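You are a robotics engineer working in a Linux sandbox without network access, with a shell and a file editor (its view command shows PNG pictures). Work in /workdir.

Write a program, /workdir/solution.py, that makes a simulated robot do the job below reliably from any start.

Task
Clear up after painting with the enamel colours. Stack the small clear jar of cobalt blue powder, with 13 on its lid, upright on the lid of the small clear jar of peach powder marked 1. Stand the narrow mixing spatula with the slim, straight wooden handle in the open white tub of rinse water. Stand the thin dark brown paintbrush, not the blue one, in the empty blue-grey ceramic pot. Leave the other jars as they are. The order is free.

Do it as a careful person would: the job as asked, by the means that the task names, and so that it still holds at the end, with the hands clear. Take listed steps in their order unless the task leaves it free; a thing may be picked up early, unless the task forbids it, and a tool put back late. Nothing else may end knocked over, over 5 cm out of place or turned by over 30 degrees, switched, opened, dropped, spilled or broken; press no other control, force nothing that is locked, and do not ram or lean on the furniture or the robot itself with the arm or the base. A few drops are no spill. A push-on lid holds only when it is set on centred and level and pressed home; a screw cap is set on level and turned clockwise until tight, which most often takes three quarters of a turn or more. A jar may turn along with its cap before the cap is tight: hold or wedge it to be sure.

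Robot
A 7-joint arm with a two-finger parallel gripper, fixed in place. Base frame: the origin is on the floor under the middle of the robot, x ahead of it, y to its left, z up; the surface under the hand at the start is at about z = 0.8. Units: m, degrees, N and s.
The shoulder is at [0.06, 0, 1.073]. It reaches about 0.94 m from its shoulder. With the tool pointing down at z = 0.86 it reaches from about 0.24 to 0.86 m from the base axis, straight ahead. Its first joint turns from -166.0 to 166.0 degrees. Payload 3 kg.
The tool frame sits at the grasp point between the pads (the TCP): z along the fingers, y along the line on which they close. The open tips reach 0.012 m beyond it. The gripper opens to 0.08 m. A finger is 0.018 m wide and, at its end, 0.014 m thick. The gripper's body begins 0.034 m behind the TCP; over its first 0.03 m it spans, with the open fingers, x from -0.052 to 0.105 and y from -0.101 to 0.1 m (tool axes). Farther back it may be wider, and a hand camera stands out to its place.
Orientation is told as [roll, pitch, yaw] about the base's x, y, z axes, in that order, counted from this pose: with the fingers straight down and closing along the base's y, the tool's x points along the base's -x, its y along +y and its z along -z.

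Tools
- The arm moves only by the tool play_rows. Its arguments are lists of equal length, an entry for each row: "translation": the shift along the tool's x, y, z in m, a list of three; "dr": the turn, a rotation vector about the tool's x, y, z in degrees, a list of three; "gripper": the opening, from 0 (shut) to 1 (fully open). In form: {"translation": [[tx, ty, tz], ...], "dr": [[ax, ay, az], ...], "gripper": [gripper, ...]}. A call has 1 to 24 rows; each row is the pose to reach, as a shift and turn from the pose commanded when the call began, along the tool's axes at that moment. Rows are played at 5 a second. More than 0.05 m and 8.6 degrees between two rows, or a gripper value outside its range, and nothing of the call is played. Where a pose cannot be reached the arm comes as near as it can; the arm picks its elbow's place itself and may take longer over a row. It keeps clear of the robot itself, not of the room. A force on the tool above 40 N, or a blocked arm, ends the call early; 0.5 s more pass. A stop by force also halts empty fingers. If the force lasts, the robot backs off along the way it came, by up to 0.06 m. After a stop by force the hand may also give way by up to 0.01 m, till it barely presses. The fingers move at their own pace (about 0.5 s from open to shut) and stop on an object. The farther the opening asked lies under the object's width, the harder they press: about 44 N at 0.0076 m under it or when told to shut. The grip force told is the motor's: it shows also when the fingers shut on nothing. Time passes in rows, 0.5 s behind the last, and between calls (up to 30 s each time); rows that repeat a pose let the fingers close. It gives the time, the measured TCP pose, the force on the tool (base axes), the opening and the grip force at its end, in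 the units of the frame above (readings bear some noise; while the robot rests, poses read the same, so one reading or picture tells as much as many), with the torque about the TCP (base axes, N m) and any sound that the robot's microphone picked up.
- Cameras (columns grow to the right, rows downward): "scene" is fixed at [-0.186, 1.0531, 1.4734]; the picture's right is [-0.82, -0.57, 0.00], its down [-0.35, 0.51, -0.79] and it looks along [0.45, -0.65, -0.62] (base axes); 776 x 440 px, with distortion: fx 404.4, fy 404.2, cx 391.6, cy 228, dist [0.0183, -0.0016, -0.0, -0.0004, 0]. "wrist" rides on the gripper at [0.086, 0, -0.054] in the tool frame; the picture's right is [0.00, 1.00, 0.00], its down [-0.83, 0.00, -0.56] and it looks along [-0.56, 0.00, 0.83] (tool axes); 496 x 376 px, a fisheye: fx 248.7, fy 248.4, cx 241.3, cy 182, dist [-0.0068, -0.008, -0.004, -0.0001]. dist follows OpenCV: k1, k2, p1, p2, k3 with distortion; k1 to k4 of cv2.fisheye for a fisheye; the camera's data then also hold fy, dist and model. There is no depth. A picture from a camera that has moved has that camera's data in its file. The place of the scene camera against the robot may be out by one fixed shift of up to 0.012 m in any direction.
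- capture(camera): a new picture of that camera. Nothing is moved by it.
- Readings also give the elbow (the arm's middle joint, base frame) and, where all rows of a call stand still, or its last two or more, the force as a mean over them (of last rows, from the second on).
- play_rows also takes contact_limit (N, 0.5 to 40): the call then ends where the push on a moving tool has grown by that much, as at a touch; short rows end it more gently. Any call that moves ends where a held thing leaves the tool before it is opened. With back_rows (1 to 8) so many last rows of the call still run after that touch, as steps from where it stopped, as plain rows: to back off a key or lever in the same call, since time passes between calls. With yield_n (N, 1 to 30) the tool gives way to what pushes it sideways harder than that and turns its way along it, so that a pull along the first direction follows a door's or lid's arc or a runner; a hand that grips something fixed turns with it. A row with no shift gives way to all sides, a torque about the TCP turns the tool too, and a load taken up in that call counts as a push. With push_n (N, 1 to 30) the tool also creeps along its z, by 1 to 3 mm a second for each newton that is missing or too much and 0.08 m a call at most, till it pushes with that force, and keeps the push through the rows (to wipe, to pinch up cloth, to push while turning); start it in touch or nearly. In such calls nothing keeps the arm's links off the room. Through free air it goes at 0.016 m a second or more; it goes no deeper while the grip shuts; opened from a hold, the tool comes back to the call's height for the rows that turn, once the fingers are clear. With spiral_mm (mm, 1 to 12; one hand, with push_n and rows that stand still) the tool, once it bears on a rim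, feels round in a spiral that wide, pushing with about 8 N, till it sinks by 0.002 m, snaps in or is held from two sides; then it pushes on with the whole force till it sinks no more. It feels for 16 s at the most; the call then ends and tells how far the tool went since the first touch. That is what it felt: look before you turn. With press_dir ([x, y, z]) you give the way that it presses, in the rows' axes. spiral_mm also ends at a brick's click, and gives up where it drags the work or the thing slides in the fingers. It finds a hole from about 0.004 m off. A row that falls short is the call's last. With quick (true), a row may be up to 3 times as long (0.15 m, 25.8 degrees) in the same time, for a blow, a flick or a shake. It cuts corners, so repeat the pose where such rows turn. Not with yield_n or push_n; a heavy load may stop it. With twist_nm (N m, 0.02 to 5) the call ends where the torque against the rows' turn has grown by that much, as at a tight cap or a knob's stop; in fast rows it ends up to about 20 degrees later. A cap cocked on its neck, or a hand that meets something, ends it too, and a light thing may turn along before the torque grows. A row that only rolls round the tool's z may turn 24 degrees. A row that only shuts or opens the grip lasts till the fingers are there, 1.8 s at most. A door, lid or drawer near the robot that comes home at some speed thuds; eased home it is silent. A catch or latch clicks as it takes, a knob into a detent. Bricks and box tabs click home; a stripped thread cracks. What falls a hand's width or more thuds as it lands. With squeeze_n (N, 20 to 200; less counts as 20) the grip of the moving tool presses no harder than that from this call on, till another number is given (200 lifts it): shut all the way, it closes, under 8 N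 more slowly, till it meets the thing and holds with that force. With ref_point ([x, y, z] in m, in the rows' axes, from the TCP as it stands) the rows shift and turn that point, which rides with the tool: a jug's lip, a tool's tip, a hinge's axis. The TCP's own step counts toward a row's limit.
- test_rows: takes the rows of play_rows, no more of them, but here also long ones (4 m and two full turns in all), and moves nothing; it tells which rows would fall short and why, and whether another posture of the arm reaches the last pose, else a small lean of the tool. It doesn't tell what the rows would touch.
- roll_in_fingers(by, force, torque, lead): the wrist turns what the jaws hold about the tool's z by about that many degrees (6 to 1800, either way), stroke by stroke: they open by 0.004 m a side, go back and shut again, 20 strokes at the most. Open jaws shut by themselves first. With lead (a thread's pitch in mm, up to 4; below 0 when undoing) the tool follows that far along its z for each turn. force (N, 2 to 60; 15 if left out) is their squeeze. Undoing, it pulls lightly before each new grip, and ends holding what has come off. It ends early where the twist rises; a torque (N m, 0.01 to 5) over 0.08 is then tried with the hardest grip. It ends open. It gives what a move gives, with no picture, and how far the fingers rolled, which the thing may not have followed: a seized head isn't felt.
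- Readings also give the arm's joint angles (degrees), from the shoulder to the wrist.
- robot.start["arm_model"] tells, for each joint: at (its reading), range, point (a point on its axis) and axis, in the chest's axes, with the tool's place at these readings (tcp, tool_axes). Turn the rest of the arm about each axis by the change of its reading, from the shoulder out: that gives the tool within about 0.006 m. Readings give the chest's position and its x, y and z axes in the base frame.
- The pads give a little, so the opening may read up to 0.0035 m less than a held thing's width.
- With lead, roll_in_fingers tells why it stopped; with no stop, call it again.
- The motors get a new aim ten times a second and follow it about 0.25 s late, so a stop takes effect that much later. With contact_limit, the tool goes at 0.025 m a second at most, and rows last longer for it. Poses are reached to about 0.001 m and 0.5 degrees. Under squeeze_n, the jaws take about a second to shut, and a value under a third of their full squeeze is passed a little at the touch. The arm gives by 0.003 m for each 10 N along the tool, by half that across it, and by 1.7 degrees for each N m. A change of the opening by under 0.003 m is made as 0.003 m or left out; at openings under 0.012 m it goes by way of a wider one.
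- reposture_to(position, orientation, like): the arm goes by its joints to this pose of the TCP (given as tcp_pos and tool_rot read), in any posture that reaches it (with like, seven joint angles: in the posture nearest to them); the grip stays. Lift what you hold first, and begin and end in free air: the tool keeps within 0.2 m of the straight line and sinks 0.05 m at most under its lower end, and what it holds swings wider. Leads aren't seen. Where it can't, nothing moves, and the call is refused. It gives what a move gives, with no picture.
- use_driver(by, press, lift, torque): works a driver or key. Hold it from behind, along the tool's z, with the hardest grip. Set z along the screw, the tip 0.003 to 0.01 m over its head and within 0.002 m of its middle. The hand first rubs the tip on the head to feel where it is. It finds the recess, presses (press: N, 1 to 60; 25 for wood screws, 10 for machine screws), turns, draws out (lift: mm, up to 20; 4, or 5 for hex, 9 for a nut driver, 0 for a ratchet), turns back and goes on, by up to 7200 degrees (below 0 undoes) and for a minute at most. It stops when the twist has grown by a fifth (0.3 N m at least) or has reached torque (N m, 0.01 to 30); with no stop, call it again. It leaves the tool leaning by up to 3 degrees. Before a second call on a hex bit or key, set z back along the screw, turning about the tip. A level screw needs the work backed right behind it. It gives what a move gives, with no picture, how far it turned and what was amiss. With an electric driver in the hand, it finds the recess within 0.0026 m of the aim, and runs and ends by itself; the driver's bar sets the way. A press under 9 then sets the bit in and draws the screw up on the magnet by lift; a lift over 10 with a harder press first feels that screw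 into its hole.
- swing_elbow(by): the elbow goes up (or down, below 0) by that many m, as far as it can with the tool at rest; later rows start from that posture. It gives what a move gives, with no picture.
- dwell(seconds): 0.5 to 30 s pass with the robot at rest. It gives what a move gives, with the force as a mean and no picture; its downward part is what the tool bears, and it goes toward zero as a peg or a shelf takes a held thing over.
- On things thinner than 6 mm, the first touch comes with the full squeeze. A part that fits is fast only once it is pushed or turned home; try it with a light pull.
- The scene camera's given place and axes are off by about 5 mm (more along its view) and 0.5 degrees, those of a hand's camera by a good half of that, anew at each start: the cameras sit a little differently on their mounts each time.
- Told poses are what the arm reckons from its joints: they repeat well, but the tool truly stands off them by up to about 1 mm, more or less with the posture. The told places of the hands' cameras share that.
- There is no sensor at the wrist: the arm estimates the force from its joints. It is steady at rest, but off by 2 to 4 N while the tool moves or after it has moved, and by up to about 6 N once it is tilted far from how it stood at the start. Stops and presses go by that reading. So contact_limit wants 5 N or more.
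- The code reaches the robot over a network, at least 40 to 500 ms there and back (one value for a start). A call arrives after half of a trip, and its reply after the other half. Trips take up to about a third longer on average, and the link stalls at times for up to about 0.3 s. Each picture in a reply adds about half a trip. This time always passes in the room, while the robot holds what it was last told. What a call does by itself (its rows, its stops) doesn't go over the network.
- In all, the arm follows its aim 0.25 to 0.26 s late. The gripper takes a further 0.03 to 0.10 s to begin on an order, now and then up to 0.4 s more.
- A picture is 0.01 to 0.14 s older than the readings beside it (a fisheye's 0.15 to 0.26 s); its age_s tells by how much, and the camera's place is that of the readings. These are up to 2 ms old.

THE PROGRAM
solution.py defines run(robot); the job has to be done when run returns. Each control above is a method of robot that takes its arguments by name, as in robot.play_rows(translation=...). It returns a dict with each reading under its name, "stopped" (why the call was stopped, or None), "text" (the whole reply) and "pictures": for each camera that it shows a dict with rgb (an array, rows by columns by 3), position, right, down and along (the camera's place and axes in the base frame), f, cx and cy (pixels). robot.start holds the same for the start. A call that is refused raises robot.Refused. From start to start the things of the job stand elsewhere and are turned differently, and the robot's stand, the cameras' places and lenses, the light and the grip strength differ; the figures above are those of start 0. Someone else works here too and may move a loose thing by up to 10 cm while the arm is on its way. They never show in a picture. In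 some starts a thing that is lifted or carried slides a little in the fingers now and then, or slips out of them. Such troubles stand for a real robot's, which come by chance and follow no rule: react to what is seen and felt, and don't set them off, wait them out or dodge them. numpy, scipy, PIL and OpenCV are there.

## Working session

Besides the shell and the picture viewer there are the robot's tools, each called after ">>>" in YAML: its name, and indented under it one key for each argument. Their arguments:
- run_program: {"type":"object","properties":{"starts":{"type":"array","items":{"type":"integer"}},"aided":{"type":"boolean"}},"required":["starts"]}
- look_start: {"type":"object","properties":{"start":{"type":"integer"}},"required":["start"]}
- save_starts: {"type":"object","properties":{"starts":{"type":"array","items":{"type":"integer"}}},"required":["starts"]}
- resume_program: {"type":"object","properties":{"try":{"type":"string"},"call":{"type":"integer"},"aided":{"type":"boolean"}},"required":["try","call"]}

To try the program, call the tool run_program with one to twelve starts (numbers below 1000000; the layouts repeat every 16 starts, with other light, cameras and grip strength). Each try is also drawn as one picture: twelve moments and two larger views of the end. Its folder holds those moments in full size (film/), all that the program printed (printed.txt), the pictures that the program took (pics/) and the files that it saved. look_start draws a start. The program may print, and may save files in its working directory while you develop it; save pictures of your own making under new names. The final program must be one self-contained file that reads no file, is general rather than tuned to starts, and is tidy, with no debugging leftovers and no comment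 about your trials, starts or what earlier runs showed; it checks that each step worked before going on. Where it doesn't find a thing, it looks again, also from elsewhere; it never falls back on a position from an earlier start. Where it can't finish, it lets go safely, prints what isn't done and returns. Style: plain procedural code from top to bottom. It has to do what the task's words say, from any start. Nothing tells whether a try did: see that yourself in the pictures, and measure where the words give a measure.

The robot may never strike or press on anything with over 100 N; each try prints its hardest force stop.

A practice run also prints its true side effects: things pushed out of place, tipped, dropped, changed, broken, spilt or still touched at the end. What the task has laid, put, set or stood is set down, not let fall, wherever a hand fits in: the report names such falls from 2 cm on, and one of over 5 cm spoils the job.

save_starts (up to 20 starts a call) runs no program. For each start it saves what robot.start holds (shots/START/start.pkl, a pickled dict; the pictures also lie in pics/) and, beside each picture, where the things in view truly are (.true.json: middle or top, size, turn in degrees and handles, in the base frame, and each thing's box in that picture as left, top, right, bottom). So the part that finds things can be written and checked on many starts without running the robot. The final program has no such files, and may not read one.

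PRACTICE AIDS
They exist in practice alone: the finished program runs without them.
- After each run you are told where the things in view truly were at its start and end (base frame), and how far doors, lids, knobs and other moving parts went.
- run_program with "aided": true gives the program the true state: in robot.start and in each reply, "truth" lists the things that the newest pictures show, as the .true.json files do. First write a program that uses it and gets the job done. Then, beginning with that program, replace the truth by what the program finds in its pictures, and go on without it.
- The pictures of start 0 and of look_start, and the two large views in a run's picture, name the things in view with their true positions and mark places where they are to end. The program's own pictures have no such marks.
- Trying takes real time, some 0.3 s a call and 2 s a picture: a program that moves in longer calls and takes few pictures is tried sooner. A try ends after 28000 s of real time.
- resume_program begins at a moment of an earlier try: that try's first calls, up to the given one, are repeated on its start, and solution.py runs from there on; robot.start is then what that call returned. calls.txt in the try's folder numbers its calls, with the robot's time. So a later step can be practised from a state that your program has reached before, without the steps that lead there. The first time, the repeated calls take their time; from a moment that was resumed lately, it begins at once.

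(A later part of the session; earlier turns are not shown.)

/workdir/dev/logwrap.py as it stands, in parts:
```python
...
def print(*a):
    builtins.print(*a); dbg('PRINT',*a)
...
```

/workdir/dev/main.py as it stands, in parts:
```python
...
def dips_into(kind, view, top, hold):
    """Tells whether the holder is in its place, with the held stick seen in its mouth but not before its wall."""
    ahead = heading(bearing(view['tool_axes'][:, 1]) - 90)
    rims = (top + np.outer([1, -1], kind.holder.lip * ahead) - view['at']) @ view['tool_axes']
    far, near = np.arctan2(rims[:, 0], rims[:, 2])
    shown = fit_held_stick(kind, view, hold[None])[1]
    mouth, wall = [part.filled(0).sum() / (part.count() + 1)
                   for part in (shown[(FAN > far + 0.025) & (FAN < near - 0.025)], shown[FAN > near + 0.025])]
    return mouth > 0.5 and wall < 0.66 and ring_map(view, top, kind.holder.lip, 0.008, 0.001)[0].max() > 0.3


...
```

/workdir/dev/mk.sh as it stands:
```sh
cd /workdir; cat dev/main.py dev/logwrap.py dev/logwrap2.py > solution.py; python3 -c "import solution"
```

```bash
cd /workdir && python3 dev/summ.py runs/014_* | grep -v -E 'look_again|  t [0-9]' | sed -E 's/array|mixing |fine | powder jar|true\/err|and_stick:[0-9]*\///g; s/ +/ /g' | cut -c1-110
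```

```text
== runs/014_start64
 PRINT fault holder [-0.076 -0.046 0. ] @115.0 /take_stick:951/take_stick:699
 FIND rinse water tub None err None @118.0 ht_holder:957/sight_holder:708
 FIND rinse water tub None err None @120.1 ht_holder:957/sight_holder:708
 FIND rinse water tub None err None @123.8 _in:593/look_at:568/travel:532
 slide spatula [-1.4 0.4 5. ] @126.6 _in:593/look_at:568/travel:532
 FIND rinse water tub None err None @126.6 _in:593/look_at:568/travel:532
 PRINT fault holder late [-0.025 0.046 0. ] @135.6 _in:593/look_at:568/travel:532
 HOLD spatula [42. 0.1088] (41, ([ 1., 0., -2.])) q 0.87 @138.9 insert_stick:735
 HOLD spatula [42. 0.1088] (41, ([ 2., -0., -2.])) q 0.96 @141.3 insert_stick:735
 DIP spatula [(0.82, 73), (0.0, 0)] False @146.6 insert_stick:743
 >> insert_stick ['spatula'] False @149.3 insert_stick:751
 HOLD spatula [43. 0.1103] (42, ([ 3., -0., -2.])) q 0.83 @156.2 insert_stick:735
 HOLD spatula [45. 0.1103] (42, ([-0., 0., 1.])) q 0.94 @158.7 insert_stick:735
 DIP spatula [(0.87, 72), (0.0, 0)] True @164.0 insert_stick:743
 PRINT fault jar [-0.067 0.074 0. ] @209.9 _in:593/look_at:568/travel:532
 FIND cobalt blue None err None @217.2 :882/take_jar:966/take_jar:826
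 >> take_jar [] None @217.2 :882/take_jar:966/take_jar:826
 PRINT fault base [-0.054 0.024 0. ] @253.7 :882/take_jar:966/take_jar:838
 PRINT fault holder [-0.036 0.047 0. ] @341.7 /take_stick:951/take_stick:699
 PRINT fault holder late [0.039 0.022 0. ] @350.2 ht_holder:957/sight_holder:708
 HOLD brush [39. 0.127] (38, ([-2., -0., 1.])) q 0.93 @352.9 insert_stick:735
 HOLD brush [39. 0.1285] (39, ([ 1., -0., 2.])) q 0.91 @355.1 insert_stick:735
 DIP brush [(0.94, 61), (0.0, 0)] False @360.2 insert_stick:743
 >> insert_stick ['brush'] False @362.9 insert_stick:751
 HOLD brush [39. 0.127] (38, ([-1., -0., 1.])) q 0.93 @369.3 insert_stick:735
 HOLD brush [39. 0.127] (38, ([-1., 0., 1.])) q 0.94 @371.5 insert_stick:735
 DIP brush [(0.7, 60), (0.0, 0)] True @376.6 insert_stick:743
 PRINT All three steps are done and checked. @423.0 rise:525
== runs/014_start65
 MOVED spatula [0.414, 0.368, 0.804] -11.0 -> [0.484, 0.332, 0.804] -13.0 0 @120.7 /take_stick:951/take_stick:
 >> take_stick ['spatula'] None @120.7 /take_stick:951/take_stick:679
 PRINT fault holder [-0.03 -0.076 0. ] @181.2 /take_stick:951/take_stick:699
 FIND rinse water tub None err None @186.4 ht_holder:957/sight_holder:708
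 FIND rinse water tub None err None @189.2 ht_holder:957/sight_holder:708
 PRINT fault holder late [0.007 0.047 0. ] @197.2 _in:593/look_at:568/travel:532
 HOLD spatula [36. 0.1071] (38, ([ 2., -0., -2.])) q 0.92 @201.3 insert_stick:735
 HOLD spatula [36. 0.1071] (38, ([ 2., -1., -2.])) q 0.94 @204.2 insert_stick:735
 DIP spatula [(0.89, 66), (0.6, 3)] False @210.3 insert_stick:743
 >> insert_stick ['spatula'] False @213.6 insert_stick:751
 HOLD spatula [36. 0.1071] (38, ([ 2., -1., -2.])) q 0.91 @222.5 insert_stick:735
 HOLD spatula [36. 0.1071] (38, ([ 2., -1., -2.])) q 0.93 @225.4 insert_stick:735
 DIP spatula [(0.87, 66), (0.15, 1)] True @231.5 insert_stick:743
 PRINT fault jar [-0.06 -0.036 0. ] @285.4 _in:593/look_at:568/travel:532
 >> take_jar [] None @301.4 :882/take_jar:966/take_jar:826
 PRINT fault base [-0.02 -0.047 0. ] @344.8 :882/take_jar:966/take_jar:838
 PRINT fault holder [ 0.054 -0.056 0. ] @451.1 /take_stick:951/take_stick:699
 FIND brush pot None err None @458.3 ht_holder:957/sight_holder:708
 FIND brush pot None err None @461.0 ht_holder:957/sight_holder:708
 PRINT fault holder late [-0.05 -0.031 0. ] @469.0 _in:593/look_at:568/travel:532
 HOLD brush [39. 0.1272] (38, ([-1., -0., 2.])) q 0.94 @473.0 insert_stick:735
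 HOLD brush [40. 0.1272] (39, ([-2., -1., 2.])) q 0.87 @475.9 insert_stick:735
 DIP brush [(0.9, 59), (0.0, 0)] False @482.1 insert_stick:743
 >> insert_stick ['brush'] False @485.5 insert_stick:751
 HOLD brush [39. 0.1272] (39, ([-1., -1., -0.])) q 0.93 @494.5 insert_stick:735
 HOLD brush [42. 0.1287] (39, ([-4., -1., 7.])) q 0.88 @497.4 insert_stick:735
 DIP brush [(0.77, 59), (0.0, 0)] True @503.4 insert_stick:743
 PRINT All three steps are done and checked. @567.1 rise:525
== runs/014_start66
 PRINT fault holder [-0.009 -0.078 0. ] @117.4 /take_stick:951/take_stick:699
 FIND rinse water tub None err None @122.8 ht_holder:957/sight_holder:708
 FIND rinse water tub None err None @124.8 ht_holder:957/sight_holder:708
 PRINT fault holder late [-0.041 -0.02 0. ] @131.6 _in:593/look_at:568/travel:532
 HOLD spatula [36. 0.1076] (38, ([ 1., 0., -2.])) q 0.84 @134.6 insert_stick:735
 HOLD spatula [37. 0.1076] (38, ([ 0., 0., -0.])) q 0.88 @137.0 insert_stick:735
 DIP spatula [(0.82, 77), (0.0, 0)] False @142.5 insert_stick:743
 >> insert_stick ['spatula'] False @145.3 insert_stick:751
 FIND rinse water tub None err None @149.6 ht_holder:957/sight_holder:708
 HOLD spatula [36. 0.1076] (38, ([ 2., 0., -2.])) q 0.90 @162.1 insert_stick:735
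 HOLD spatula [36. 0.1076] (38, ([ 1., 0., -2.])) q 0.94 @164.6 insert_stick:735
 DIP spatula [(0.87, 75), (0.0, 0)] True @170.1 insert_stick:743
 PRINT fault jar [ 0.02 -0.079 0. ] @216.8 _in:593/look_at:568/travel:532
 >> take_jar [] None @231.2 :882/take_jar:966/take_jar:826
 PRINT fault base [ 0.037 -0.044 0. ] @272.9 :882/take_jar:966/take_jar:838
 PRINT fault holder [ 0.05 -0.037 0. ] @372.7 /take_stick:951/take_stick:699
 FIND brush pot None err None @379.6 ht_holder:957/sight_holder:708
 FIND brush pot None err None @381.9 ht_holder:957/sight_holder:708
 PRINT fault holder late [0.001 0.047 0. ] @388.9 _in:593/look_at:568/travel:532
 HOLD brush [40. 0.1284] (38, ([-3., 0., 4.])) q 0.93 @392.4 insert_stick:735
 HOLD brush [38. 0.1254] (39, ([-1., 0., -3.])) q 0.94 @394.7 insert_stick:735
 DIP brush [(0.88, 65), (0.0, 0)] False @400.0 insert_stick:743
 >> insert_stick ['brush'] False @402.8 insert_stick:751
 HOLD brush [40. 0.1284] (38, ([-3., 0., 4.])) q 0.92 @409.9 insert_stick:735
 HOLD brush [40. 0.1284] (39, ([-1., -0., 4.])) q 0.90 @412.2 insert_stick:735
 DIP brush [(0.69, 64), (0.0, 0)] True @417.5 insert_stick:743
 PRINT All three steps are done and checked. @467.3 rise:525
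== runs/014_start67
 PRINT fault holder [0.056 0.054 0. ] @128.4 /take_stick:951/take_stick:699
 PRINT fault holder late [-0.014 -0.047 0. ] @135.9 ht_holder:957/sight_holder:708
 HOLD spatula [38. 0.1234] (38, ([-1., -0., 0.])) q 0.86 @139.1 insert_stick:735
 HOLD spatula [35. 0.1234] (38, ([ 3., 0., -5.])) q 0.92 @142.0 insert_stick:735
 DIP spatula [(0.76, 75), (0.0, 0)] False @147.9 insert_stick:743
 >> insert_stick ['spatula'] False @151.1 insert_stick:751
 FIND rinse water tub None err None @153.2 ht_holder:957/sight_holder:708
 FIND rinse water tub None err None @155.9 ht_holder:957/sight_holder:708
 HOLD spatula [32. 0.1234] (38, ([ 8., 0., -10.])) q 0.83 @169.9 insert_stick:735
 HOLD spatula [35. 0.1249] (38, ([ 5., 0., -4.])) q 0.88 @172.4 insert_stick:735
 DIP spatula [(0.8, 75), (0.0, 0)] True @178.3 insert_stick:743
 PRINT fault jar [0.047 0.029 0. ] @229.0 _in:593/look_at:568/travel:532
 >> take_jar [] None @236.8 :882/take_jar:966/take_jar:826
 PRINT fault base [0.035 0.045 0. ] @278.1 :882/take_jar:966/take_jar:838
 PRINT fault holder [-0.043 0.038 0. ] @381.1 /take_stick:951/take_stick:699
 PRINT fault holder late [-0.017 0.04 0. ] @391.5 ht_holder:957/sight_holder:708
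 HOLD brush [40. 0.1284] (38, ([-1., -0., 4.])) q 0.92 @394.7 insert_stick:735
 HOLD brush [41. 0.1269] (39, ([-3., 0., 4.])) q 0.89 @397.3 insert_stick:735
 DIP brush [(0.79, 59), (0.0, 0)] False @403.0 insert_stick:743
 >> insert_stick ['brush'] False @406.1 insert_stick:751
 HOLD brush [39. 0.1269] (38, ([-0., -0., 1.])) q 0.95 @413.8 insert_stick:735
 HOLD brush [41. 0.1269] (39, ([-3., -0., 4.])) q 0.91 @416.4 insert_stick:735
 DIP brush [(0.74, 59), (0.0, 0)] True @422.1 insert_stick:743
 PRINT All three steps are done and checked. @479.5 rise:525
== runs/014_start68
 PRINT fault holder [ 0.088 -0.031 0. ] @125.3 /take_stick:951/take_stick:699
 FIND rinse water tub None err None @130.8 ht_holder:957/sight_holder:708
 PRINT fault holder late [0.049 0.011 0. ] @139.8 _in:593/look_at:568/travel:532
 HOLD spatula [36. 0.1167] (38, ([ 3., 0., -2.])) q 0.88 @143.2 insert_stick:735
 HOLD spatula [35. 0.1167] (38, ([ 4., 1., -4.])) q 0.88 @145.7 insert_stick:735
 DIP spatula [(0.86, 73), (0.0, 0)] False @151.4 insert_stick:743
 >> insert_stick ['spatula'] False @154.4 insert_stick:751
 HOLD spatula [36. 0.1167] (38, ([ 2., 1., -2.])) q 0.92 @161.8 insert_stick:735
 HOLD spatula [37. 0.1167] (38, ([ 2., 1., -0.])) q 0.95 @164.3 insert_stick:735
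 DIP spatula [(0.88, 73), (0.0, 0)] True @170.0 insert_stick:743
 PRINT fault jar [0.062 0.052 0. ] @218.2 _in:593/look_at:568/travel:532
 >> take_jar [] None @225.7 :882/take_jar:966/take_jar:826
 PRINT fault base [0.048 0.026 0. ] @265.5 :882/take_jar:966/take_jar:838
 PRINT fault holder [-0.033 0.082 0. ] @363.2 /take_stick:951/take_stick:699
 PRINT fault holder late [ 0.042 -0.001 0. ] @372.8 ht_holder:957/sight_holder:708
 HOLD brush [39. 0.1269] (38, ([-1., 1., 2.])) q 0.91 @375.8 insert_stick:735
 HOLD brush [37. 0.1239] (39, ([ 0., 0., -6.])) q 0.90 @378.2 insert_stick:735
 DIP brush [(0.92, 59), (0.0, 0)] False @383.8 insert_stick:743
 >> insert_stick ['brush'] False @386.7 insert_stick:751
 HOLD brush [39. 0.1284] (38, ([-0., 1., 3.])) q 0.93 @393.9 insert_stick:735
 HOLD brush [40. 0.1284] (38, ([-1., 0., 4.])) q 0.88 @396.3 insert_stick:735
 DIP brush [(0.65, 60), (0.0, 0)] True @401.8 insert_stick:743
 PRINT All three steps are done and checked. @459.9 rise:525
== runs/014_start69
 PRINT fault holder [ 0.081 -0.021 0. ] @137.1 /take_stick:951/take_stick:699
 FIND rinse water tub None err None @142.0 ht_holder:957/sight_holder:708
 slide spatula [-2.8 -0.2 2.9] @151.3 _in:593/look_at:568/travel:532
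 PRINT fault holder late [-0.047 -0.03 0. ] @151.3 _in:593/look_at:568/travel:532
 HOLD spatula [46. 0.1166] (46, ([ 2., -0., 1.])) q 0.96 @155.0 insert_stick:735
 HOLD spatula [45. 0.1151] (46, ([ 2., 0., -2.])) q 0.94 @157.7 insert_stick:735
 DIP spatula [(0.88, 73), (0.0, 0)] False @163.3 insert_stick:743
 >> insert_stick ['spatula'] False @166.3 insert_stick:751
 FIND rinse water tub None err None @168.2 ht_holder:957/sight_holder:708
 FIND rinse water tub None err None @170.6 ht_holder:957/sight_holder:708
 slide spatula [ 0.4 -0.1 3.8] @183.7 insert_stick:735
 HOLD spatula [47. 0.1181] (48, ([ 2., -0., -3.])) q 0.91 @183.7 insert_stick:735
 HOLD spatula [48. 0.1181] (48, ([ 1., -0., -1.])) q 0.94 @186.5 insert_stick:735
 DIP spatula [(0.87, 70), (0.0, 0)] True @192.0 insert_stick:743
 PRINT fault jar [ 0.056 -0.025 0. ] @240.1 _in:593/look_at:568/travel:532
 >> take_jar [] None @247.7 :882/take_jar:966/take_jar:826
 PRINT fault base [0.039 0.06 0. ] @286.4 :882/take_jar:966/take_jar:838
 PRINT fault holder [ 0.001 -0.06 0. ] @386.3 /take_stick:951/take_stick:699
 FIND brush pot None err None @393.4 ht_holder:957/sight_holder:708
 FIND brush pot None err None @395.8 ht_holder:957/sight_holder:708
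 PRINT fault holder late [-0.044 0.001 0. ] @402.9 _in:593/look_at:568/travel:532
 HOLD brush [38. 0.1251] (38, ([-1., -0., -1.])) q 0.93 @406.7 insert_stick:735
 HOLD brush [42. 0.1311] (39, ([-1., 0., 9.])) q 0.91 @409.1 insert_stick:735
 HOLD brush [40. 0.1266] (39, ([-2., 0., 2.])) q 0.89 @411.0 insert_stick:735
 DIP brush [(0.9, 62), (0.0, 0)] False @416.5 insert_stick:743
 >> insert_stick ['brush'] False @419.4 insert_stick:751
 HOLD brush [39. 0.1266] (38, ([-0., 0., 2.])) q 0.94 @427.4 insert_stick:735
 HOLD brush [41. 0.1281] (39, ([-1., -0., 5.])) q 0.90 @430.1 insert_stick:735
 DIP brush [(0.76, 62), (0.0, 0)] True @435.7 insert_stick:743
 PRINT All three steps are done and checked. @492.2 rise:525
```

```bash
cd /workdir && sed -i 's/part.filled(0).sum() \/ (part.count() + 1)/part.filled(0).sum() \/ (part.count() + 3)/; s/return mouth > 0.5 and wall < 0.66/return mouth > 0.47 and wall < 0.62/' dev/main.py dev/logwrap2.py && cp dev/main.py dev/main_v2.py && sh dev/mk.sh && cat > dev/s2.sh <<'EOF'
python3 dev/summ.py "$@" | python3 -c "
import sys,re
for l in sys.stdin:
    l=l.rstrip()
    m=re.search(r'HOLD.*array\(\[(.*?)\]',l)
    if m:
        e=[float(x) for x in m.group(1).split(',')]; th=int(re.search(r'err \((\d+)',l).group(1))
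        if max(map(abs,e))<8 and th<24: continue
    m=re.search(r'DIP.*\[\((.*?), \d+\), \((.*?), \d+\)\] True',l)
    if m and float(m.group(1))>0.6 and float(m.group(2))<0.52: continue
    if 'All three' in l or 'look_again' in l: continue
    m=re.match(r\"\s+t (\S+) .*scores \[(.*?)\] ring (.*?\]) (.*)\",l)
    if m: l='   t %s minscore %s %s %s'%(m.group(1),min(map(float,m.group(2).split(','))),m.group(3),list(eval(m.group(4)).values()))
    print(re.sub(r'array|mixing |fine | powder jar|true/err|and_stick:\d*/','',l)[:150])
"
EOF
```

```text
(no output)
```

>>> run_program:
  starts: [70,71,72,73,74,75,76,77,78,79,80,81]
  aided: true

```text
start 70: the program ran to its end; ended at 353 s after 195 calls; force stops 0; side effects: none; picture: runs/015_start70/film.png
truly, at the start (base frame, m): cobalt blue powder jar middle [0.611, 0.312, 0.809], turned -90.0 degrees; jar lid middle [0.533, 0.307, 0.815], turned -90.0 degrees; mixing spatula middle [0.437, 0.349, 0.804], turned -119.0 degrees; rinse water tub middle [0.646, -0.007, 0.844], turned -6.0 degrees; fine brush middle [0.585, 0.486, 0.803], turned -63.0 degrees; brush pot middle [0.408, 0.483, 0.842], turned -4.0 degrees
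truly, at the end (base frame, m): cobalt blue powder jar middle [0.534, 0.307, 0.829], turned -90.0 degrees; jar lid middle [0.533, 0.307, 0.815], turned -90.0 degrees; mixing spatula middle [0.65, -0.001, 0.858], turned -122.0 degrees; rinse water tub middle [0.646, -0.007, 0.844], turned -6.0 degrees; fine brush middle [0.401, 0.504, 0.883], turned 113.0 degrees; brush pot middle [0.408, 0.483, 0.842], turned -4.0 degrees; clear flux jar lid middle [0.54, 0.615, 0.839], turned -90.0 degrees; jar lid middle [0.534, 0.307, 0.834], turned -90.0 degrees; clear flux jar middle [0.54, 0.615, 0.821], turned -90.0 degrees; peach powder jar middle [0.533, 0.307, 0.809], turned -90.0 degrees; eraser middle [0.615, 0.562, 0.805], turned -28.0 degrees; jar lid middle [0.571, 0.307, 0.815], turned -90.0 degrees; jar lid middle [0.531, 0.267, 0.815], turned -90.0 degrees; olive green powder jar middle [0.571, 0.307, 0.809], turned -90.0 degrees; steel burnisher middle [0.432, 0.699, 0.808], turned -80.0 degrees; yellow powder jar middle [0.531, 0.267, 0.809], turned -90.0 degrees
truly, parts that move: scale tare key slides from 0 (shut) to 2 (open) mm: -0 at the start, -0 to -0 on the way, -0 at the end; scale power key slides from 0 (shut) to 2 (open) mm: -0 at the start, -0 to -0 on the way, -0 at the end; pencil tin lid turns from 0 (shut) to 110 (open) degrees: -0 at the start, -0 to -0 on the way, -0 at the end
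All three steps are done and checked.

start 71: the program ran to its end; ended at 404 s after 190 calls; force stops 0; side effects: none; picture: runs/015_start71/film.png
truly, at the start (base frame, m): cobalt blue powder jar middle [0.561, 0.362, 0.809], turned -90.0 degrees; jar lid middle [0.483, 0.357, 0.815], turned -90.0 degrees; mixing spatula middle [0.414, 0.268, 0.804], turned 114.0 degrees; rinse water tub middle [0.584, 0.033, 0.844], turned -67.0 degrees; fine brush middle [0.535, 0.536, 0.803], turned -63.0 degrees; brush pot middle [0.437, 0.513, 0.842], turned -6.0 degrees; red paint pot lid middle [0.365, 0.09, 0.827], turned -90.0 degrees; powder spoon middle [0.35, 0.251, 0.803], turned -86.0 degrees; red paint pot middle [0.365, 0.09, 0.815], turned -90.0 degrees; jar lid middle [0.481, 0.24, 0.815], turned -90.0 degrees; leaf green paint pot lid middle [0.365, 0.034, 0.827], turned -90.0 degrees; jar lid middle [0.478, 0.166, 0.815], turned -90.0 degrees; jar lid middle [0.481, 0.278, 0.815], turned -90.0 degrees; jar lid middle [0.491, 0.203, 0.815], turned -90.0 degrees; jar lid middle [0.481, 0.317, 0.815], turned -90.0 degrees; jar lid middle [0.519, 0.234, 0.815], turned -90.0 degrees
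truly, at the end (base frame, m): cobalt blue powder jar middle [0.483, 0.357, 0.829], turned -90.0 degrees; jar lid middle [0.483, 0.356, 0.815], turned -90.0 degrees; mixing spatula middle [0.587, 0.039, 0.858], turned -114.0 degrees; rinse water tub middle [0.584, 0.033, 0.844], turned -66.0 degrees; fine brush middle [0.431, 0.534, 0.883], turned 108.0 degrees; brush pot middle [0.437, 0.513, 0.842], turned -6.0 degrees; clear flux jar lid middle [0.49, 0.665, 0.839], turned -90.0 degrees; jar lid middle [0.483, 0.357, 0.834], turned -90.0 degrees; clear flux jar middle [0.49, 0.665, 0.821], turned -90.0 degrees; jar lid middle [0.521, 0.357, 0.815], turned -90.0 degrees; peach powder jar middle [0.483, 0.356, 0.809], turned -90.0 degrees; eraser middle [0.565, 0.612, 0.805], turned -28.0 degrees; olive green powder jar middle [0.521, 0.357, 0.809], turned -90.0 degrees; jar lid middle [0.481, 0.317, 0.815], turned -90.0 degrees; graphite box lid middle [0.628, 0.535, 0.809], turned -96.0 degrees; jar lid middle [0.52, 0.318, 0.815], turned -90.0 degrees
truly, parts that move: timer dial turns from 0 (shut) to 300 (open) degrees: 0 at the start, 0 to 0 on the way, 0 at the end; pencil tin lid turns from 0 (shut) to 110 (open) degrees: -0 at the start, -0 to -0 on the way, -0 at the end; timer start key slides from 0 (shut) to 2 (open) mm: -0 at the start, -0 to -0 on the way, -0 at the end; scale power key slides from 0 (shut) to 2 (open) mm: -0 at the start, -0 to -0 on the way, -0 at the end; scale tare key slides from 0 (shut) to 2 (open) mm: -0 at the start, -0 to -0 on the way, -0 at the end
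All three steps are done and checked.

start 72: the program ran to its end; ended at 448 s after 215 calls; force stops 0; side effects: none; picture: runs/015_start72/film.png
truly, at the start (base frame, m): cobalt blue powder jar middle [0.212, 0.653, 0.809], turned -45.0 degrees; jar lid middle [0.16, 0.594, 0.815], turned -45.0 degrees; mixing spatula middle [0.12, 0.4, 0.804], turned -47.0 degrees; rinse water tub middle [0.464, 0.468, 0.844], turned 151.0 degrees; fine brush middle [0.07, 0.757, 0.803], turned -18.0 degrees; brush pot middle [-0.017, 0.699, 0.842], turned 37.0 degrees; white mixing dish middle [0.396, 0.382, 0.81], turned -45.0 degrees; blue mixing dish middle [0.424, 0.318, 0.81], turned -45.0 degrees; leaf green paint pot lid middle [0.305, 0.282, 0.827], turned -45.0 degrees; sky blue paint pot lid middle [0.344, 0.243, 0.827], turned -45.0 degrees; red paint pot lid middle [0.265, 0.322, 0.827], turned -45.0 degrees; jar lid middle [0.373, 0.489, 0.815], turned -45.0 degrees; leaf green paint pot middle [0.305, 0.282, 0.815], turned -45.0 degrees; sky blue paint pot middle [0.344, 0.243, 0.815], turned -45.0 degrees; jar lid middle [0.331, 0.485, 0.815], turned -45.0 degrees; jar lid middle [0.291, 0.455, 0.815], turned -45.0 degrees
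truly, at the end (base frame, m): cobalt blue powder jar middle [0.16, 0.594, 0.829], turned -45.0 degrees; jar lid middle [0.16, 0.594, 0.815], turned -45.0 degrees; mixing spatula middle [0.462, 0.475, 0.858], turned -71.0 degrees; rinse water tub middle [0.464, 0.468, 0.844], turned 151.0 degrees; fine brush middle [-0.037, 0.707, 0.883], turned 156.0 degrees; brush pot middle [-0.017, 0.699, 0.842], turned 37.0 degrees; clear flux jar lid middle [-0.053, 0.817, 0.839], turned -45.0 degrees; clear flux jar middle [-0.053, 0.817, 0.821], turned -45.0 degrees; jar lid middle [0.16, 0.594, 0.834], turned -45.0 degrees; eraser middle [0.037, 0.832, 0.805], turned 17.0 degrees; jar lid middle [0.187, 0.621, 0.815], turned -45.0 degrees; peach powder jar middle [0.16, 0.594, 0.809], turned -45.0 degrees; graphite box lid middle [0.136, 0.822, 0.809], turned -51.0 degrees; olive green powder jar middle [0.187, 0.621, 0.809], turned -45.0 degrees; jar lid middle [0.187, 0.565, 0.815], turned -45.0 degrees; blank white disc middle [-0.007, 0.891, 0.801], turned -45.0 degrees
truly, parts that move: timer dial turns from 0 (shut) to 300 (open) degrees: 0 at the start, 0 to 0 on the way, 0 at the end; scale power key slides from 0 (shut) to 2 (open) mm: -0 at the start, -0 to -0 on the way, -0 at the end; timer start key slides from 0 (shut) to 2 (open) mm: -0 at the start, -0 to -0 on the way, -0 at the end; scale tare key slides from 0 (shut) to 2 (open) mm: -0 at the start, -0 to -0 on the way, -0 at the end; pencil tin lid turns from 0 (shut) to 110 (open) degrees: -0 at the start, -0 to -0 on the way, -0 at the end
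All three steps are done and checked.

start 73: the program ran to its end; ended at 564 s after 287 calls; force stops 0; side effects: none; picture: runs/015_start73/film.png
truly, at the start (base frame, m): cobalt blue powder jar middle [0.611, 0.262, 0.809], turned -90.0 degrees; jar lid middle [0.533, 0.257, 0.815], turned -90.0 degrees; mixing spatula middle [0.368, 0.147, 0.804], turned -92.0 degrees; rinse water tub middle [0.767, -0.088, 0.844], turned 140.0 degrees; fine brush middle [0.585, 0.436, 0.803], turned -63.0 degrees; brush pot middle [0.431, 0.461, 0.842], turned 66.0 degrees; powder spoon middle [0.4, 0.151, 0.803], turned -86.0 degrees; jar lid middle [0.531, 0.217, 0.815], turned -90.0 degrees
truly, at the end (base frame, m): cobalt blue powder jar middle [0.533, 0.258, 0.829], turned -90.0 degrees; jar lid middle [0.533, 0.257, 0.815], turned -90.0 degrees; mixing spatula middle [0.77, -0.083, 0.858], turned -126.0 degrees; rinse water tub middle [0.767, -0.088, 0.844], turned 140.0 degrees; fine brush middle [0.423, 0.482, 0.883], turned 110.0 degrees; brush pot middle [0.431, 0.461, 0.842], turned 66.0 degrees; clear flux jar lid middle [0.54, 0.565, 0.839], turned -90.0 degrees; clear flux jar middle [0.54, 0.565, 0.821], turned -90.0 degrees; jar lid middle [0.533, 0.258, 0.834], turned -90.0 degrees; eraser middle [0.615, 0.512, 0.805], turned -28.0 degrees; steel burnisher middle [0.432, 0.649, 0.808], turned -80.0 degrees; peach powder jar middle [0.533, 0.257, 0.809], turned -90.0 degrees; jar lid middle [0.571, 0.256, 0.815], turned -90.0 degrees; blank white disc middle [0.625, 0.585, 0.801], turned -90.0 degrees; graphite box lid middle [0.678, 0.435, 0.809], turned -96.0 degrees; red enamel sifter middle [0.539, 0.688, 0.815],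 turned 145.0 degrees
truly, parts that move: timer dial turns from 0 (shut) to 300 (open) degrees: 0 at the start, 0 to 0 on the way, 0 at the end; scale tare key slides from 0 (shut) to 2 (open) mm: -0 at the start, -0 to -0 on the way, -0 at the end; timer start key slides from 0 (shut) to 2 (open) mm: -0 at the start, -0 to -0 on the way, -0 at the end; scale power key slides from 0 (shut) to 2 (open) mm: -0 at the start, -0 to -0 on the way, -0 at the end; pipette bulb slides from 0 (shut) to 3 (open) mm: -0 at the start, -0 to -0 on the way, -0 at the end; pencil tin lid turns from 0 (shut) to 110 (open) degrees: -0 at the start, -0 to -0 on the way, -0 at the end
All three steps are done and checked.

start 74: the program ran to its end; ended at 458 s after 242 calls; force stops 0; side effects: none; picture: runs/015_start74/film.png
truly, at the start (base frame, m): jar lid middle [0.195, 0.629, 0.815], turned -45.0 degrees; mixing spatula middle [0.194, 0.557, 0.804], turned 126.0 degrees; rinse water tub middle [0.516, 0.492, 0.844], turned -103.0 degrees; fine brush middle [0.105, 0.793, 0.803], turned -18.0 degrees; brush pot middle [0.087, 0.667, 0.842], turned 137.0 degrees; powder spoon middle [0.176, 0.46, 0.803], turned -41.0 degrees; red paint pot lid middle [0.301, 0.357, 0.827], turned -45.0 degrees; jar lid middle [0.222, 0.6, 0.815], turned -45.0 degrees; jar lid middle [0.249, 0.572, 0.815], turned -45.0 degrees; red paint pot middle [0.301, 0.357, 0.815], turned -45.0 degrees; jar lid middle [0.276, 0.545, 0.815], turned -45.0 degrees; yellow powder jar middle [0.222, 0.6, 0.809], turned -45.0 degrees; peach powder jar middle [0.195, 0.629, 0.809], turned -45.0 degrees; jar lid middle [0.31, 0.526, 0.815], turned -45.0 degrees; jar lid middle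 [0.326, 0.491, 0.815], turned -45.0 degrees
truly, at the end (base frame, m): cobalt blue powder jar middle [0.195, 0.63, 0.829], turned -20.0 degrees; jar lid middle [0.195, 0.629, 0.815], turned -45.0 degrees; mixing spatula middle [0.514, 0.498, 0.858], turned -71.0 degrees; rinse water tub middle [0.516, 0.492, 0.844], turned -103.0 degrees; fine brush middle [0.068, 0.677, 0.883], turned 149.0 degrees; brush pot middle [0.087, 0.667, 0.842], turned 137.0 degrees; jar lid middle [0.195, 0.63, 0.834], turned -20.0 degrees; jar lid middle [0.223, 0.656, 0.815], turned -45.0 degrees; jar lid middle [0.222, 0.6, 0.815], turned -45.0 degrees; jar lid middle [0.249, 0.628, 0.815], turned -45.0 degrees; jar lid middle [0.249, 0.572, 0.815], turned -45.0 degrees; leaf green powder jar middle [0.249, 0.628, 0.809], turned -45.0 degrees; jar lid middle [0.272, 0.659, 0.815], turned -45.0 degrees; clear flux jar lid middle [-0.018, 0.852, 0.839], turned -45.0 degrees; jar lid middle [0.28, 0.596, 0.815], turned -45.0 degrees; powder spoon middle [0.176, 0.46, 0.803], turned -41.0 degrees
truly, parts that move: timer dial turns from 0 (shut) to 300 (open) degrees: 0 at the start, 0 to 0 on the way, 0 at the end; timer start key slides from 0 (shut) to 2 (open) mm: -0 at the start, -0 to -0 on the way, -0 at the end; scale power key slides from 0 (shut) to 2 (open) mm: -0 at the start, -0 to -0 on the way, -0 at the end; scale tare key slides from 0 (shut) to 2 (open) mm: -0 at the start, -0 to -0 on the way, -0 at the end; pencil tin lid turns from 0 (shut) to 110 (open) degrees: -0 at the start, -0 to -0 on the way, -0 at the end
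All three steps are done and checked.

start 75: the program ran to its end; ended at 389 s after 209 calls; force stops 0; side effects: none; picture: runs/015_start75/film.png
truly, at the start (base frame, m): cobalt blue powder jar middle [0.247, 0.689, 0.809], turned -45.0 degrees; jar lid middle [0.195, 0.629, 0.815], turned -45.0 degrees; mixing spatula middle [0.343, 0.392, 0.804], turned -39.0 degrees; rinse water tub middle [0.5, 0.506, 0.844], turned -163.0 degrees; fine brush middle [0.105, 0.793, 0.803], turned -18.0 degrees; brush pot middle [0.035, 0.624, 0.842], turned -124.0 degrees; red paint pot lid middle [0.3, 0.357, 0.827], turned -45.0 degrees; leaf green paint pot lid middle [0.34, 0.318, 0.827], turned -45.0 degrees; red paint pot middle [0.3, 0.357, 0.815], turned -45.0 degrees; jar lid middle [0.326, 0.491, 0.815], turned -45.0 degrees; leaf green paint pot middle [0.34, 0.318, 0.815], turned -45.0 degrees; sky blue paint pot lid middle [0.38, 0.278, 0.827], turned -45.0 degrees; jar lid middle [0.31, 0.526, 0.815], turned -45.0 degrees; pink powder jar middle [0.326, 0.491, 0.809], turned -45.0 degrees; jar lid middle [0.366, 0.521, 0.815], turned -45.0 degrees; jar lid middle [0.276, 0.546, 0.815], turned -45.0 degrees
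truly, at the end (base frame, m): cobalt blue powder jar middle [0.195, 0.631, 0.829], turned -45.0 degrees; jar lid middle [0.195, 0.629, 0.815], turned -45.0 degrees; mixing spatula middle [0.499, 0.513, 0.858], turned -70.0 degrees; rinse water tub middle [0.5, 0.507, 0.844], turned -164.0 degrees; fine brush middle [0.017, 0.636, 0.883], turned 147.0 degrees; brush pot middle [0.035, 0.624, 0.842], turned -124.0 degrees; jar lid middle [0.195, 0.631, 0.834], turned -45.0 degrees; peach powder jar middle [0.195, 0.629, 0.809], turned -45.0 degrees; jar lid middle [0.222, 0.6, 0.815], turned -45.0 degrees; jar lid middle [0.222, 0.656, 0.815], turned -45.0 degrees; yellow powder jar middle [0.222, 0.6, 0.809], turned -45.0 degrees; powder spoon middle [0.176, 0.461, 0.803], turned -41.0 degrees; clear flux jar lid middle [-0.018, 0.852, 0.839], turned -45.0 degrees; olive green powder jar middle [0.222, 0.656, 0.809], turned -45.0 degrees; jar lid middle [0.249, 0.628, 0.815], turned -45.0 degrees; jar lid middle [0.249, 0.572, 0.815], turned -45.0 degrees
truly, parts that move: timer dial turns from 0 (shut) to 300 (open) degrees: 0 at the start, 0 to 0 on the way, 0 at the end; timer start key slides from 0 (shut) to 2 (open) mm: -0 at the start, -0 to -0 on the way, -0 at the end; scale power key slides from 0 (shut) to 2 (open) mm: -0 at the start, -0 to -0 on the way, -0 at the end; scale tare key slides from 0 (shut) to 2 (open) mm: -0 at the start, -0 to -0 on the way, -0 at the end
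All three steps are done and checked.

start 76: the program ran to its end; ended at 397 s after 215 calls; force stops 0; side effects: none; picture: runs/015_start76/film.png
truly, at the start (base frame, m): cobalt blue powder jar middle [0.561, 0.362, 0.809], turned -90.0 degrees; jar lid middle [0.483, 0.357, 0.815], turned -90.0 degrees; mixing spatula middle [0.387, 0.367, 0.804], turned -30.0 degrees; rinse water tub middle [0.597, 0.027, 0.844], turned 44.0 degrees; fine brush middle [0.535, 0.536, 0.803], turned -63.0 degrees; brush pot middle [0.417, 0.541, 0.842], turned -67.0 degrees; leaf green paint pot lid middle [0.365, 0.034, 0.827], turned -90.0 degrees; sky blue paint pot lid middle [0.365, -0.022, 0.827], turned -90.0 degrees; blue mixing dish middle [0.475, -0.025, 0.81], turned -90.0 degrees; white mixing dish middle [0.5, 0.04, 0.81], turned -90.0 degrees; red paint pot lid middle [0.365, 0.09, 0.827], turned -90.0 degrees; leaf green paint pot middle [0.365, 0.034, 0.815], turned -90.0 degrees; sky blue paint pot middle [0.365, -0.022, 0.815], turned -90.0 degrees; red paint pot middle [0.365, 0.09, 0.815], turned -90.0 degrees; jar lid middle [0.56, 0.132, 0.815], turned -90.0 degrees; jar lid middle [0.477, 0.167, 0.815], turned -90.0 degrees
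truly, at the end (base frame, m): cobalt blue powder jar middle [0.484, 0.356, 0.829], turned -90.0 degrees; jar lid middle [0.483, 0.357, 0.815], turned -90.0 degrees; mixing spatula middle [0.601, 0.033, 0.858], turned -118.0 degrees; rinse water tub middle [0.597, 0.027, 0.844], turned 44.0 degrees; fine brush middle [0.409, 0.561, 0.883], turned 113.0 degrees; brush pot middle [0.417, 0.541, 0.842], turned -67.0 degrees; clear flux jar lid middle [0.49, 0.665, 0.839], turned -90.0 degrees; clear flux jar middle [0.49, 0.665, 0.821], turned -90.0 degrees; jar lid middle [0.484, 0.356, 0.834], turned -90.0 degrees; eraser middle [0.565, 0.612, 0.805], turned -28.0 degrees; jar lid middle [0.521, 0.357, 0.815], turned -90.0 degrees; peach powder jar middle [0.483, 0.357, 0.809], turned -90.0 degrees; graphite box lid middle [0.628, 0.535, 0.809], turned -96.0 degrees; olive green powder jar middle [0.521, 0.357, 0.809], turned -90.0 degrees; jar lid middle [0.481, 0.317, 0.815], turned -90.0 degrees; blank white disc middle [0.575, 0.685, 0.801], turned -90.0 degrees
truly, parts that move: pencil tin lid turns from 0 (shut) to 110 (open) degrees: -0 at the start, -0 to -0 on the way, -0 at the end; scale tare key slides from 0 (shut) to 2 (open) mm: -0 at the start, -0 to -0 on the way, -0 at the end; scale power key slides from 0 (shut) to 2 (open) mm: -0 at the start, -0 to -0 on the way, -0 at the end; pipette bulb slides from 0 (shut) to 3 (open) mm: -0 at the start, -0 to -0 on the way, -0 at the end
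All three steps are done and checked.

start 77: the program ran to its end; ended at 367 s after 200 calls; force stops 0; side effects: none; picture: runs/015_start77/film.png
truly, at the start (base frame, m): jar lid middle [0.16, 0.594, 0.815], turned -45.0 degrees; mixing spatula middle [0.329, 0.336, 0.804], turned 139.0 degrees; rinse water tub middle [0.56, 0.509, 0.844], turned -26.0 degrees; fine brush middle [0.07, 0.757, 0.803], turned -18.0 degrees; brush pot middle [0.0, 0.524, 0.842], turned 131.0 degrees; leaf green paint pot lid middle [0.305, 0.282, 0.827], turned -45.0 degrees; red paint pot lid middle [0.265, 0.322, 0.827], turned -45.0 degrees; sky blue paint pot lid middle [0.344, 0.243, 0.827], turned -45.0 degrees; leaf green paint pot middle [0.305, 0.282, 0.815], turned -45.0 degrees; red paint pot middle [0.265, 0.322, 0.815], turned -45.0 degrees; sky blue paint pot middle [0.344, 0.243, 0.815], turned -45.0 degrees; jar lid middle [0.29, 0.455, 0.815], turned -45.0 degrees; blue mixing dish middle [0.424, 0.318, 0.81], turned -45.0 degrees; white mixing dish middle [0.396, 0.382, 0.81], turned -45.0 degrees; pink powder jar middle [0.29, 0.455, 0.809], turned -45.0 degrees; jar lid middle [0.275, 0.491, 0.815], turned -45.0 degrees
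truly, at the end (base frame, m): cobalt blue powder jar middle [0.16, 0.594, 0.829], turned -45.0 degrees; jar lid middle [0.16, 0.594, 0.815], turned -45.0 degrees; mixing spatula middle [0.559, 0.516, 0.858], turned -76.0 degrees; rinse water tub middle [0.56, 0.509, 0.844], turned -26.0 degrees; fine brush middle [-0.019, 0.534, 0.883], turned 154.0 degrees; brush pot middle [0.0, 0.524, 0.842], turned 131.0 degrees; jar lid middle [0.16, 0.594, 0.834], turned -45.0 degrees; powder spoon middle [0.14, 0.425, 0.803], turned -41.0 degrees; jar lid middle [0.186, 0.565, 0.815], turned -45.0 degrees; yellow powder jar middle [0.186, 0.565, 0.809], turned -45.0 degrees; jar lid middle [0.187, 0.621, 0.815], turned -45.0 degrees; jar lid middle [0.214, 0.537, 0.815], turned -45.0 degrees; jar lid middle [0.214, 0.593, 0.815], turned -45.0 degrees; orange powder jar middle [0.214, 0.537, 0.809], turned -45.0 degrees; jar lid middle [0.241, 0.51, 0.815], turned -45.0 degrees; jar lid middle [0.244, 0.56, 0.815], turned -45.0 degrees
truly, parts that move: timer dial turns from 0 (shut) to 300 (open) degrees: 0 at the start, 0 to 0 on the way, 0 at the end; timer start key slides from 0 (shut) to 2 (open) mm: -0 at the start, -0 to -0 on the way, -0 at the end; scale power key slides from 0 (shut) to 2 (open) mm: -0 at the start, -0 to -0 on the way, -0 at the end; scale tare key slides from 0 (shut) to 2 (open) mm: -0 at the start, -0 to -0 on the way, -0 at the end; pencil tin lid turns from 0 (shut) to 110 (open) degrees: -0 at the start, -0 to -0 on the way, -0 at the end; pipette bulb slides from 0 (shut) to 3 (open) mm: -0 at the start, -0 to -0 on the way, -0 at the end
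All three steps are done and checked.

start 78: the program ran to its end; ended at 443 s after 245 calls; force stops 0; side effects: none; picture: runs/015_start78/film.png
truly, at the start (base frame, m): cobalt blue powder jar middle [0.247, 0.618, 0.809], turned -45.0 degrees; jar lid middle [0.195, 0.558, 0.815], turned -45.0 degrees; mixing spatula middle [0.156, 0.365, 0.804], turned -47.0 degrees; rinse water tub middle [0.599, 0.475, 0.844], turned 135.0 degrees; fine brush middle [0.105, 0.722, 0.803], turned -18.0 degrees; brush pot middle [0.039, 0.646, 0.842], turned 176.0 degrees; powder spoon middle [0.176, 0.39, 0.803], turned -41.0 degrees; jar lid middle [0.222, 0.53, 0.815], turned -45.0 degrees; peach powder jar middle [0.195, 0.558, 0.809], turned -45.0 degrees; yellow powder jar middle [0.222, 0.53, 0.809], turned -45.0 degrees; jar lid middle [0.249, 0.502, 0.815], turned -45.0 degrees; orange powder jar middle [0.249, 0.502, 0.809], turned -45.0 degrees; jar lid middle [0.222, 0.586, 0.815], turned -45.0 degrees; jar lid middle [0.276, 0.475, 0.815], turned -45.0 degrees; jar lid middle [0.249, 0.557, 0.815], turned -45.0 degrees; olive green powder jar middle [0.222, 0.586, 0.809], turned -45.0 degrees
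truly, at the end (base frame, m): cobalt blue powder jar middle [0.195, 0.559, 0.829], turned -45.0 degrees; jar lid middle [0.195, 0.559, 0.815], turned -45.0 degrees; mixing spatula middle [0.597, 0.482, 0.858], turned -79.0 degrees; rinse water tub middle [0.599, 0.476, 0.844], turned 135.0 degrees; fine brush middle [0.019, 0.655, 0.883], turned 154.0 degrees; brush pot middle [0.039, 0.646, 0.842], turned 176.0 degrees; clear flux jar lid middle [-0.018, 0.781, 0.839], turned -45.0 degrees; jar lid middle [0.195, 0.559, 0.834], turned -45.0 degrees; clear flux jar middle [-0.018, 0.781, 0.821], turned -45.0 degrees; eraser middle [0.073, 0.797, 0.805], turned 17.0 degrees; jar lid middle [0.222, 0.586, 0.815], turned -45.0 degrees; peach powder jar middle [0.195, 0.559, 0.809], turned -45.0 degrees; graphite box lid middle [0.172, 0.787, 0.809], turned -51.0 degrees; olive green powder jar middle [0.222, 0.586, 0.809], turned -45.0 degrees; jar lid middle [0.222, 0.53, 0.815], turned -45.0 degrees; jar lid middle [0.249, 0.557, 0.815], turned -45.0 degrees
truly, parts that move: timer dial turns from 0 (shut) to 300 (open) degrees: 0 at the start, 0 to 0 on the way, 0 at the end; timer start key slides from 0 (shut) to 2 (open) mm: -0 at the start, -0 to -0 on the way, -0 at the end; scale power key slides from 0 (shut) to 2 (open) mm: -0 at the start, -0 to -0 on the way, -0 at the end; scale tare key slides from 0 (shut) to 2 (open) mm: -0 at the start, -0 to -0 on the way, -0 at the end; pipette bulb slides from 0 (shut) to 3 (open) mm: -0 at the start, -0 to -0 on the way, -0 at the end
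All three steps are done and checked.

start 79: the program ran to its end; ended at 390 s after 218 calls; force stops 0; side effects: none; picture: runs/015_start79/film.png
truly, at the start (base frame, m): cobalt blue powder jar middle [0.561, 0.312, 0.809], turned -90.0 degrees; jar lid middle [0.483, 0.307, 0.815], turned -90.0 degrees; mixing spatula middle [0.318, 0.198, 0.804], turned -92.0 degrees; rinse water tub middle [0.738, -0.035, 0.844], turned 105.0 degrees; fine brush middle [0.535, 0.486, 0.803], turned -63.0 degrees; brush pot middle [0.353, 0.46, 0.842], turned -138.0 degrees; red paint pot lid middle [0.365, 0.04, 0.827], turned -90.0 degrees; leaf green paint pot lid middle [0.365, -0.016, 0.827], turned -90.0 degrees; sky blue paint pot lid middle [0.365, -0.072, 0.827], turned -90.0 degrees; red paint pot middle [0.365, 0.04, 0.815], turned -90.0 degrees; leaf green paint pot middle [0.365, -0.016, 0.815], turned -90.0 degrees; white mixing dish middle [0.5, -0.01, 0.81], turned -90.0 degrees; jar lid middle [0.477, 0.117, 0.815], turned -90.0 degrees; sky blue paint pot middle [0.365, -0.072, 0.815], turned -90.0 degrees; blue mixing dish middle [0.475, -0.075, 0.81], turned -90.0 degrees; jar lid middle [0.527, 0.109, 0.815], turned -90.0 degrees
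truly, at the end (base frame, m): cobalt blue powder jar middle [0.484, 0.307, 0.829], turned -90.0 degrees; jar lid middle [0.483, 0.307, 0.815], turned -90.0 degrees; mixing spatula middle [0.741, -0.029, 0.858], turned -123.0 degrees; rinse water tub middle [0.738, -0.035, 0.844], turned 105.0 degrees; fine brush middle [0.345, 0.481, 0.883], turned 116.0 degrees; brush pot middle [0.353, 0.46, 0.842], turned -138.0 degrees; jar lid middle [0.484, 0.307, 0.834], turned -90.0 degrees; clear flux jar lid middle [0.49, 0.615, 0.839], turned -90.0 degrees; clear flux jar middle [0.49, 0.615, 0.821], turned -90.0 degrees; peach powder jar middle [0.483, 0.307, 0.809], turned -90.0 degrees; jar lid middle [0.521, 0.307, 0.815], turned -90.0 degrees; jar lid middle [0.481, 0.267, 0.815], turned -90.0 degrees; olive green powder jar middle [0.521, 0.307, 0.809], turned -90.0 degrees; yellow powder jar middle [0.481, 0.267, 0.809], turned -90.0 degrees; powder spoon middle [0.35, 0.201, 0.803], turned -86.0 degrees; eraser middle [0.565, 0.562, 0.805], turned -28.0 degrees
truly, parts that move: timer dial turns from 0 (shut) to 300 (open) degrees: 0 at the start, 0 to 0 on the way, 0 at the end; timer start key slides from 0 (shut) to 2 (open) mm: -0 at the start, -0 to -0 on the way, -0 at the end; scale power key slides from 0 (shut) to 2 (open) mm: -0 at the start, -0 to -0 on the way, -0 at the end; scale tare key slides from 0 (shut) to 2 (open) mm: -0 at the start, -0 to -0 on the way, -0 at the end; pencil tin lid turns from 0 (shut) to 110 (open) degrees: -0 at the start, -0 to -0 on the way, -0 at the end; pipette bulb slides from 0 (shut) to 3 (open) mm: -0 at the start, -0 to -0 on the way, -0 at the end
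All three steps are done and checked.

start 80: the program ran to its end; ended at 360 s after 187 calls; force stops 0; side effects: none; picture: runs/015_start80/film.png
truly, at the start (base frame, m): cobalt blue powder jar middle [0.282, 0.653, 0.809], turned -45.0 degrees; jar lid middle [0.23, 0.594, 0.815], turned -45.0 degrees; mixing spatula middle [0.191, 0.4, 0.804], turned -47.0 degrees; rinse water tub middle [0.535, 0.469, 0.844], turned -35.0 degrees; fine brush middle [0.14, 0.757, 0.803], turned -18.0 degrees; brush pot middle [0.147, 0.58, 0.842], turned -42.0 degrees; jar lid middle [0.257, 0.565, 0.815], turned -45.0 degrees; jar lid middle [0.284, 0.537, 0.815], turned -45.0 degrees; jar lid middle [0.312, 0.51, 0.815], turned -45.0 degrees; jar lid middle [0.284, 0.593, 0.815], turned -45.0 degrees; jar lid middle [0.315, 0.56, 0.815], turned -45.0 degrees; jar lid middle [0.258, 0.621, 0.815], turned -45.0 degrees; yellow powder jar middle [0.257, 0.565, 0.809], turned -45.0 degrees; orange powder jar middle [0.284, 0.537, 0.809], turned -45.0 degrees; jar lid middle [0.343, 0.533, 0.815], turned -45.0 degrees; jar lid middle [0.345, 0.491, 0.815], turned -45.0 degrees
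truly, at the end (base frame, m): cobalt blue powder jar middle [0.23, 0.594, 0.829], turned -85.0 degrees; jar lid middle [0.23, 0.594, 0.815], turned -45.0 degrees; mixing spatula middle [0.532, 0.475, 0.858], turned -73.0 degrees; rinse water tub middle [0.535, 0.469, 0.844], turned -35.0 degrees; fine brush middle [0.13, 0.595, 0.883], turned 143.0 degrees; brush pot middle [0.147, 0.58, 0.842], turned -42.0 degrees; jar lid middle [0.23, 0.594, 0.834], turned -85.0 degrees; jar lid middle [0.257, 0.565, 0.815], turned -45.0 degrees; jar lid middle [0.258, 0.621, 0.815], turned -45.0 degrees; peach powder jar middle [0.23, 0.594, 0.809], turned -45.0 degrees; jar lid middle [0.284, 0.593, 0.815], turned -45.0 degrees; yellow powder jar middle [0.257, 0.565, 0.809], turned -45.0 degrees; jar lid middle [0.284, 0.537, 0.815], turned -45.0 degrees; olive green powder jar middle [0.258, 0.621, 0.809], turned -45.0 degrees; leaf green powder jar middle [0.284, 0.593, 0.809], turned -45.0 degrees; orange powder jar middle [0.284, 0.537, 0.809], turned -45.0 degrees
truly, parts that move: timer dial turns from 0 (shut) to 300 (open) degrees: 0 at the start, 0 to 0 on the way, 0 at the end; timer start key slides from 0 (shut) to 2 (open) mm: -0 at the start, -0 to -0 on the way, -0 at the end; scale power key slides from 0 (shut) to 2 (open) mm: -0 at the start, -0 to -0 on the way, -0 at the end; scale tare key slides from 0 (shut) to 2 (open) mm: -0 at the start, -0 to -0 on the way, -0 at the end
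All three steps are done and checked.

start 81: the program ran to its end; ended at 403 s after 220 calls; force stops 0; side effects: none; picture: runs/015_start81/film.png
truly, at the start (base frame, m): cobalt blue powder jar middle [0.611, 0.262, 0.809], turned -90.0 degrees; jar lid middle [0.533, 0.257, 0.815], turned -90.0 degrees; mixing spatula middle [0.415, 0.367, 0.804], turned -11.0 degrees; rinse water tub middle [0.67, -0.095, 0.844], turned -90.0 degrees; fine brush middle [0.585, 0.436, 0.803], turned -63.0 degrees; brush pot middle [0.416, 0.495, 0.842], turned -118.0 degrees; powder spoon middle [0.4, 0.151, 0.803], turned -86.0 degrees; jar lid middle [0.531, 0.217, 0.815], turned -90.0 degrees; jar lid middle [0.531, 0.178, 0.815], turned -90.0 degrees; peach powder jar middle [0.533, 0.257, 0.809], turned -90.0 degrees
truly, at the end (base frame, m): cobalt blue powder jar middle [0.533, 0.257, 0.829], turned -90.0 degrees; jar lid middle [0.533, 0.257, 0.815], turned -90.0 degrees; mixing spatula middle [0.673, -0.089, 0.858], turned -127.0 degrees; rinse water tub middle [0.67, -0.095, 0.844], turned -90.0 degrees; fine brush middle [0.41, 0.516, 0.883], turned 110.0 degrees; brush pot middle [0.416, 0.495, 0.842], turned -118.0 degrees; clear flux jar lid middle [0.54, 0.565, 0.839], turned -90.0 degrees; clear flux jar middle [0.54, 0.565, 0.821], turned -90.0 degrees; steel burnisher middle [0.432, 0.649, 0.808], turned -80.0 degrees; eraser middle [0.615, 0.512, 0.805], turned -28.0 degrees; red enamel sifter middle [0.539, 0.688, 0.815], turned 145.0 degrees; jar lid middle [0.533, 0.257, 0.834], turned -90.0 degrees; blank white disc middle [0.625, 0.585, 0.801], turned -90.0 degrees; graphite box lid middle [0.678, 0.435, 0.809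], turned -96.0 degrees; peach powder jar middle [0.533, 0.257, 0.809], turned -90.0 degrees; jar lid middle [0.571, 0.256, 0.815], turned -90.0 degrees
truly, parts that move: timer dial turns from 0 (shut) to 300 (open) degrees: 0 at the start, 0 to 0 on the way, 0 at the end; pencil tin lid turns from 0 (shut) to 110 (open) degrees: -0 at the start, -0 to -0 on the way, -0 at the end; timer start key slides from 0 (shut) to 2 (open) mm: -0 at the start, -0 to -0 on the way, -0 at the end; scale power key slides from 0 (shut) to 2 (open) mm: -0 at the start, -0 to -0 on the way, -0 at the end; scale tare key slides from 0 (shut) to 2 (open) mm: -0 at the start, -0 to -0 on the way, -0 at the end; sprayer button slides from 0 (shut) to 4 (open) mm: -0 at the start, -0 to -0 on the way, -0 at the end
All three steps are done and checked.
```

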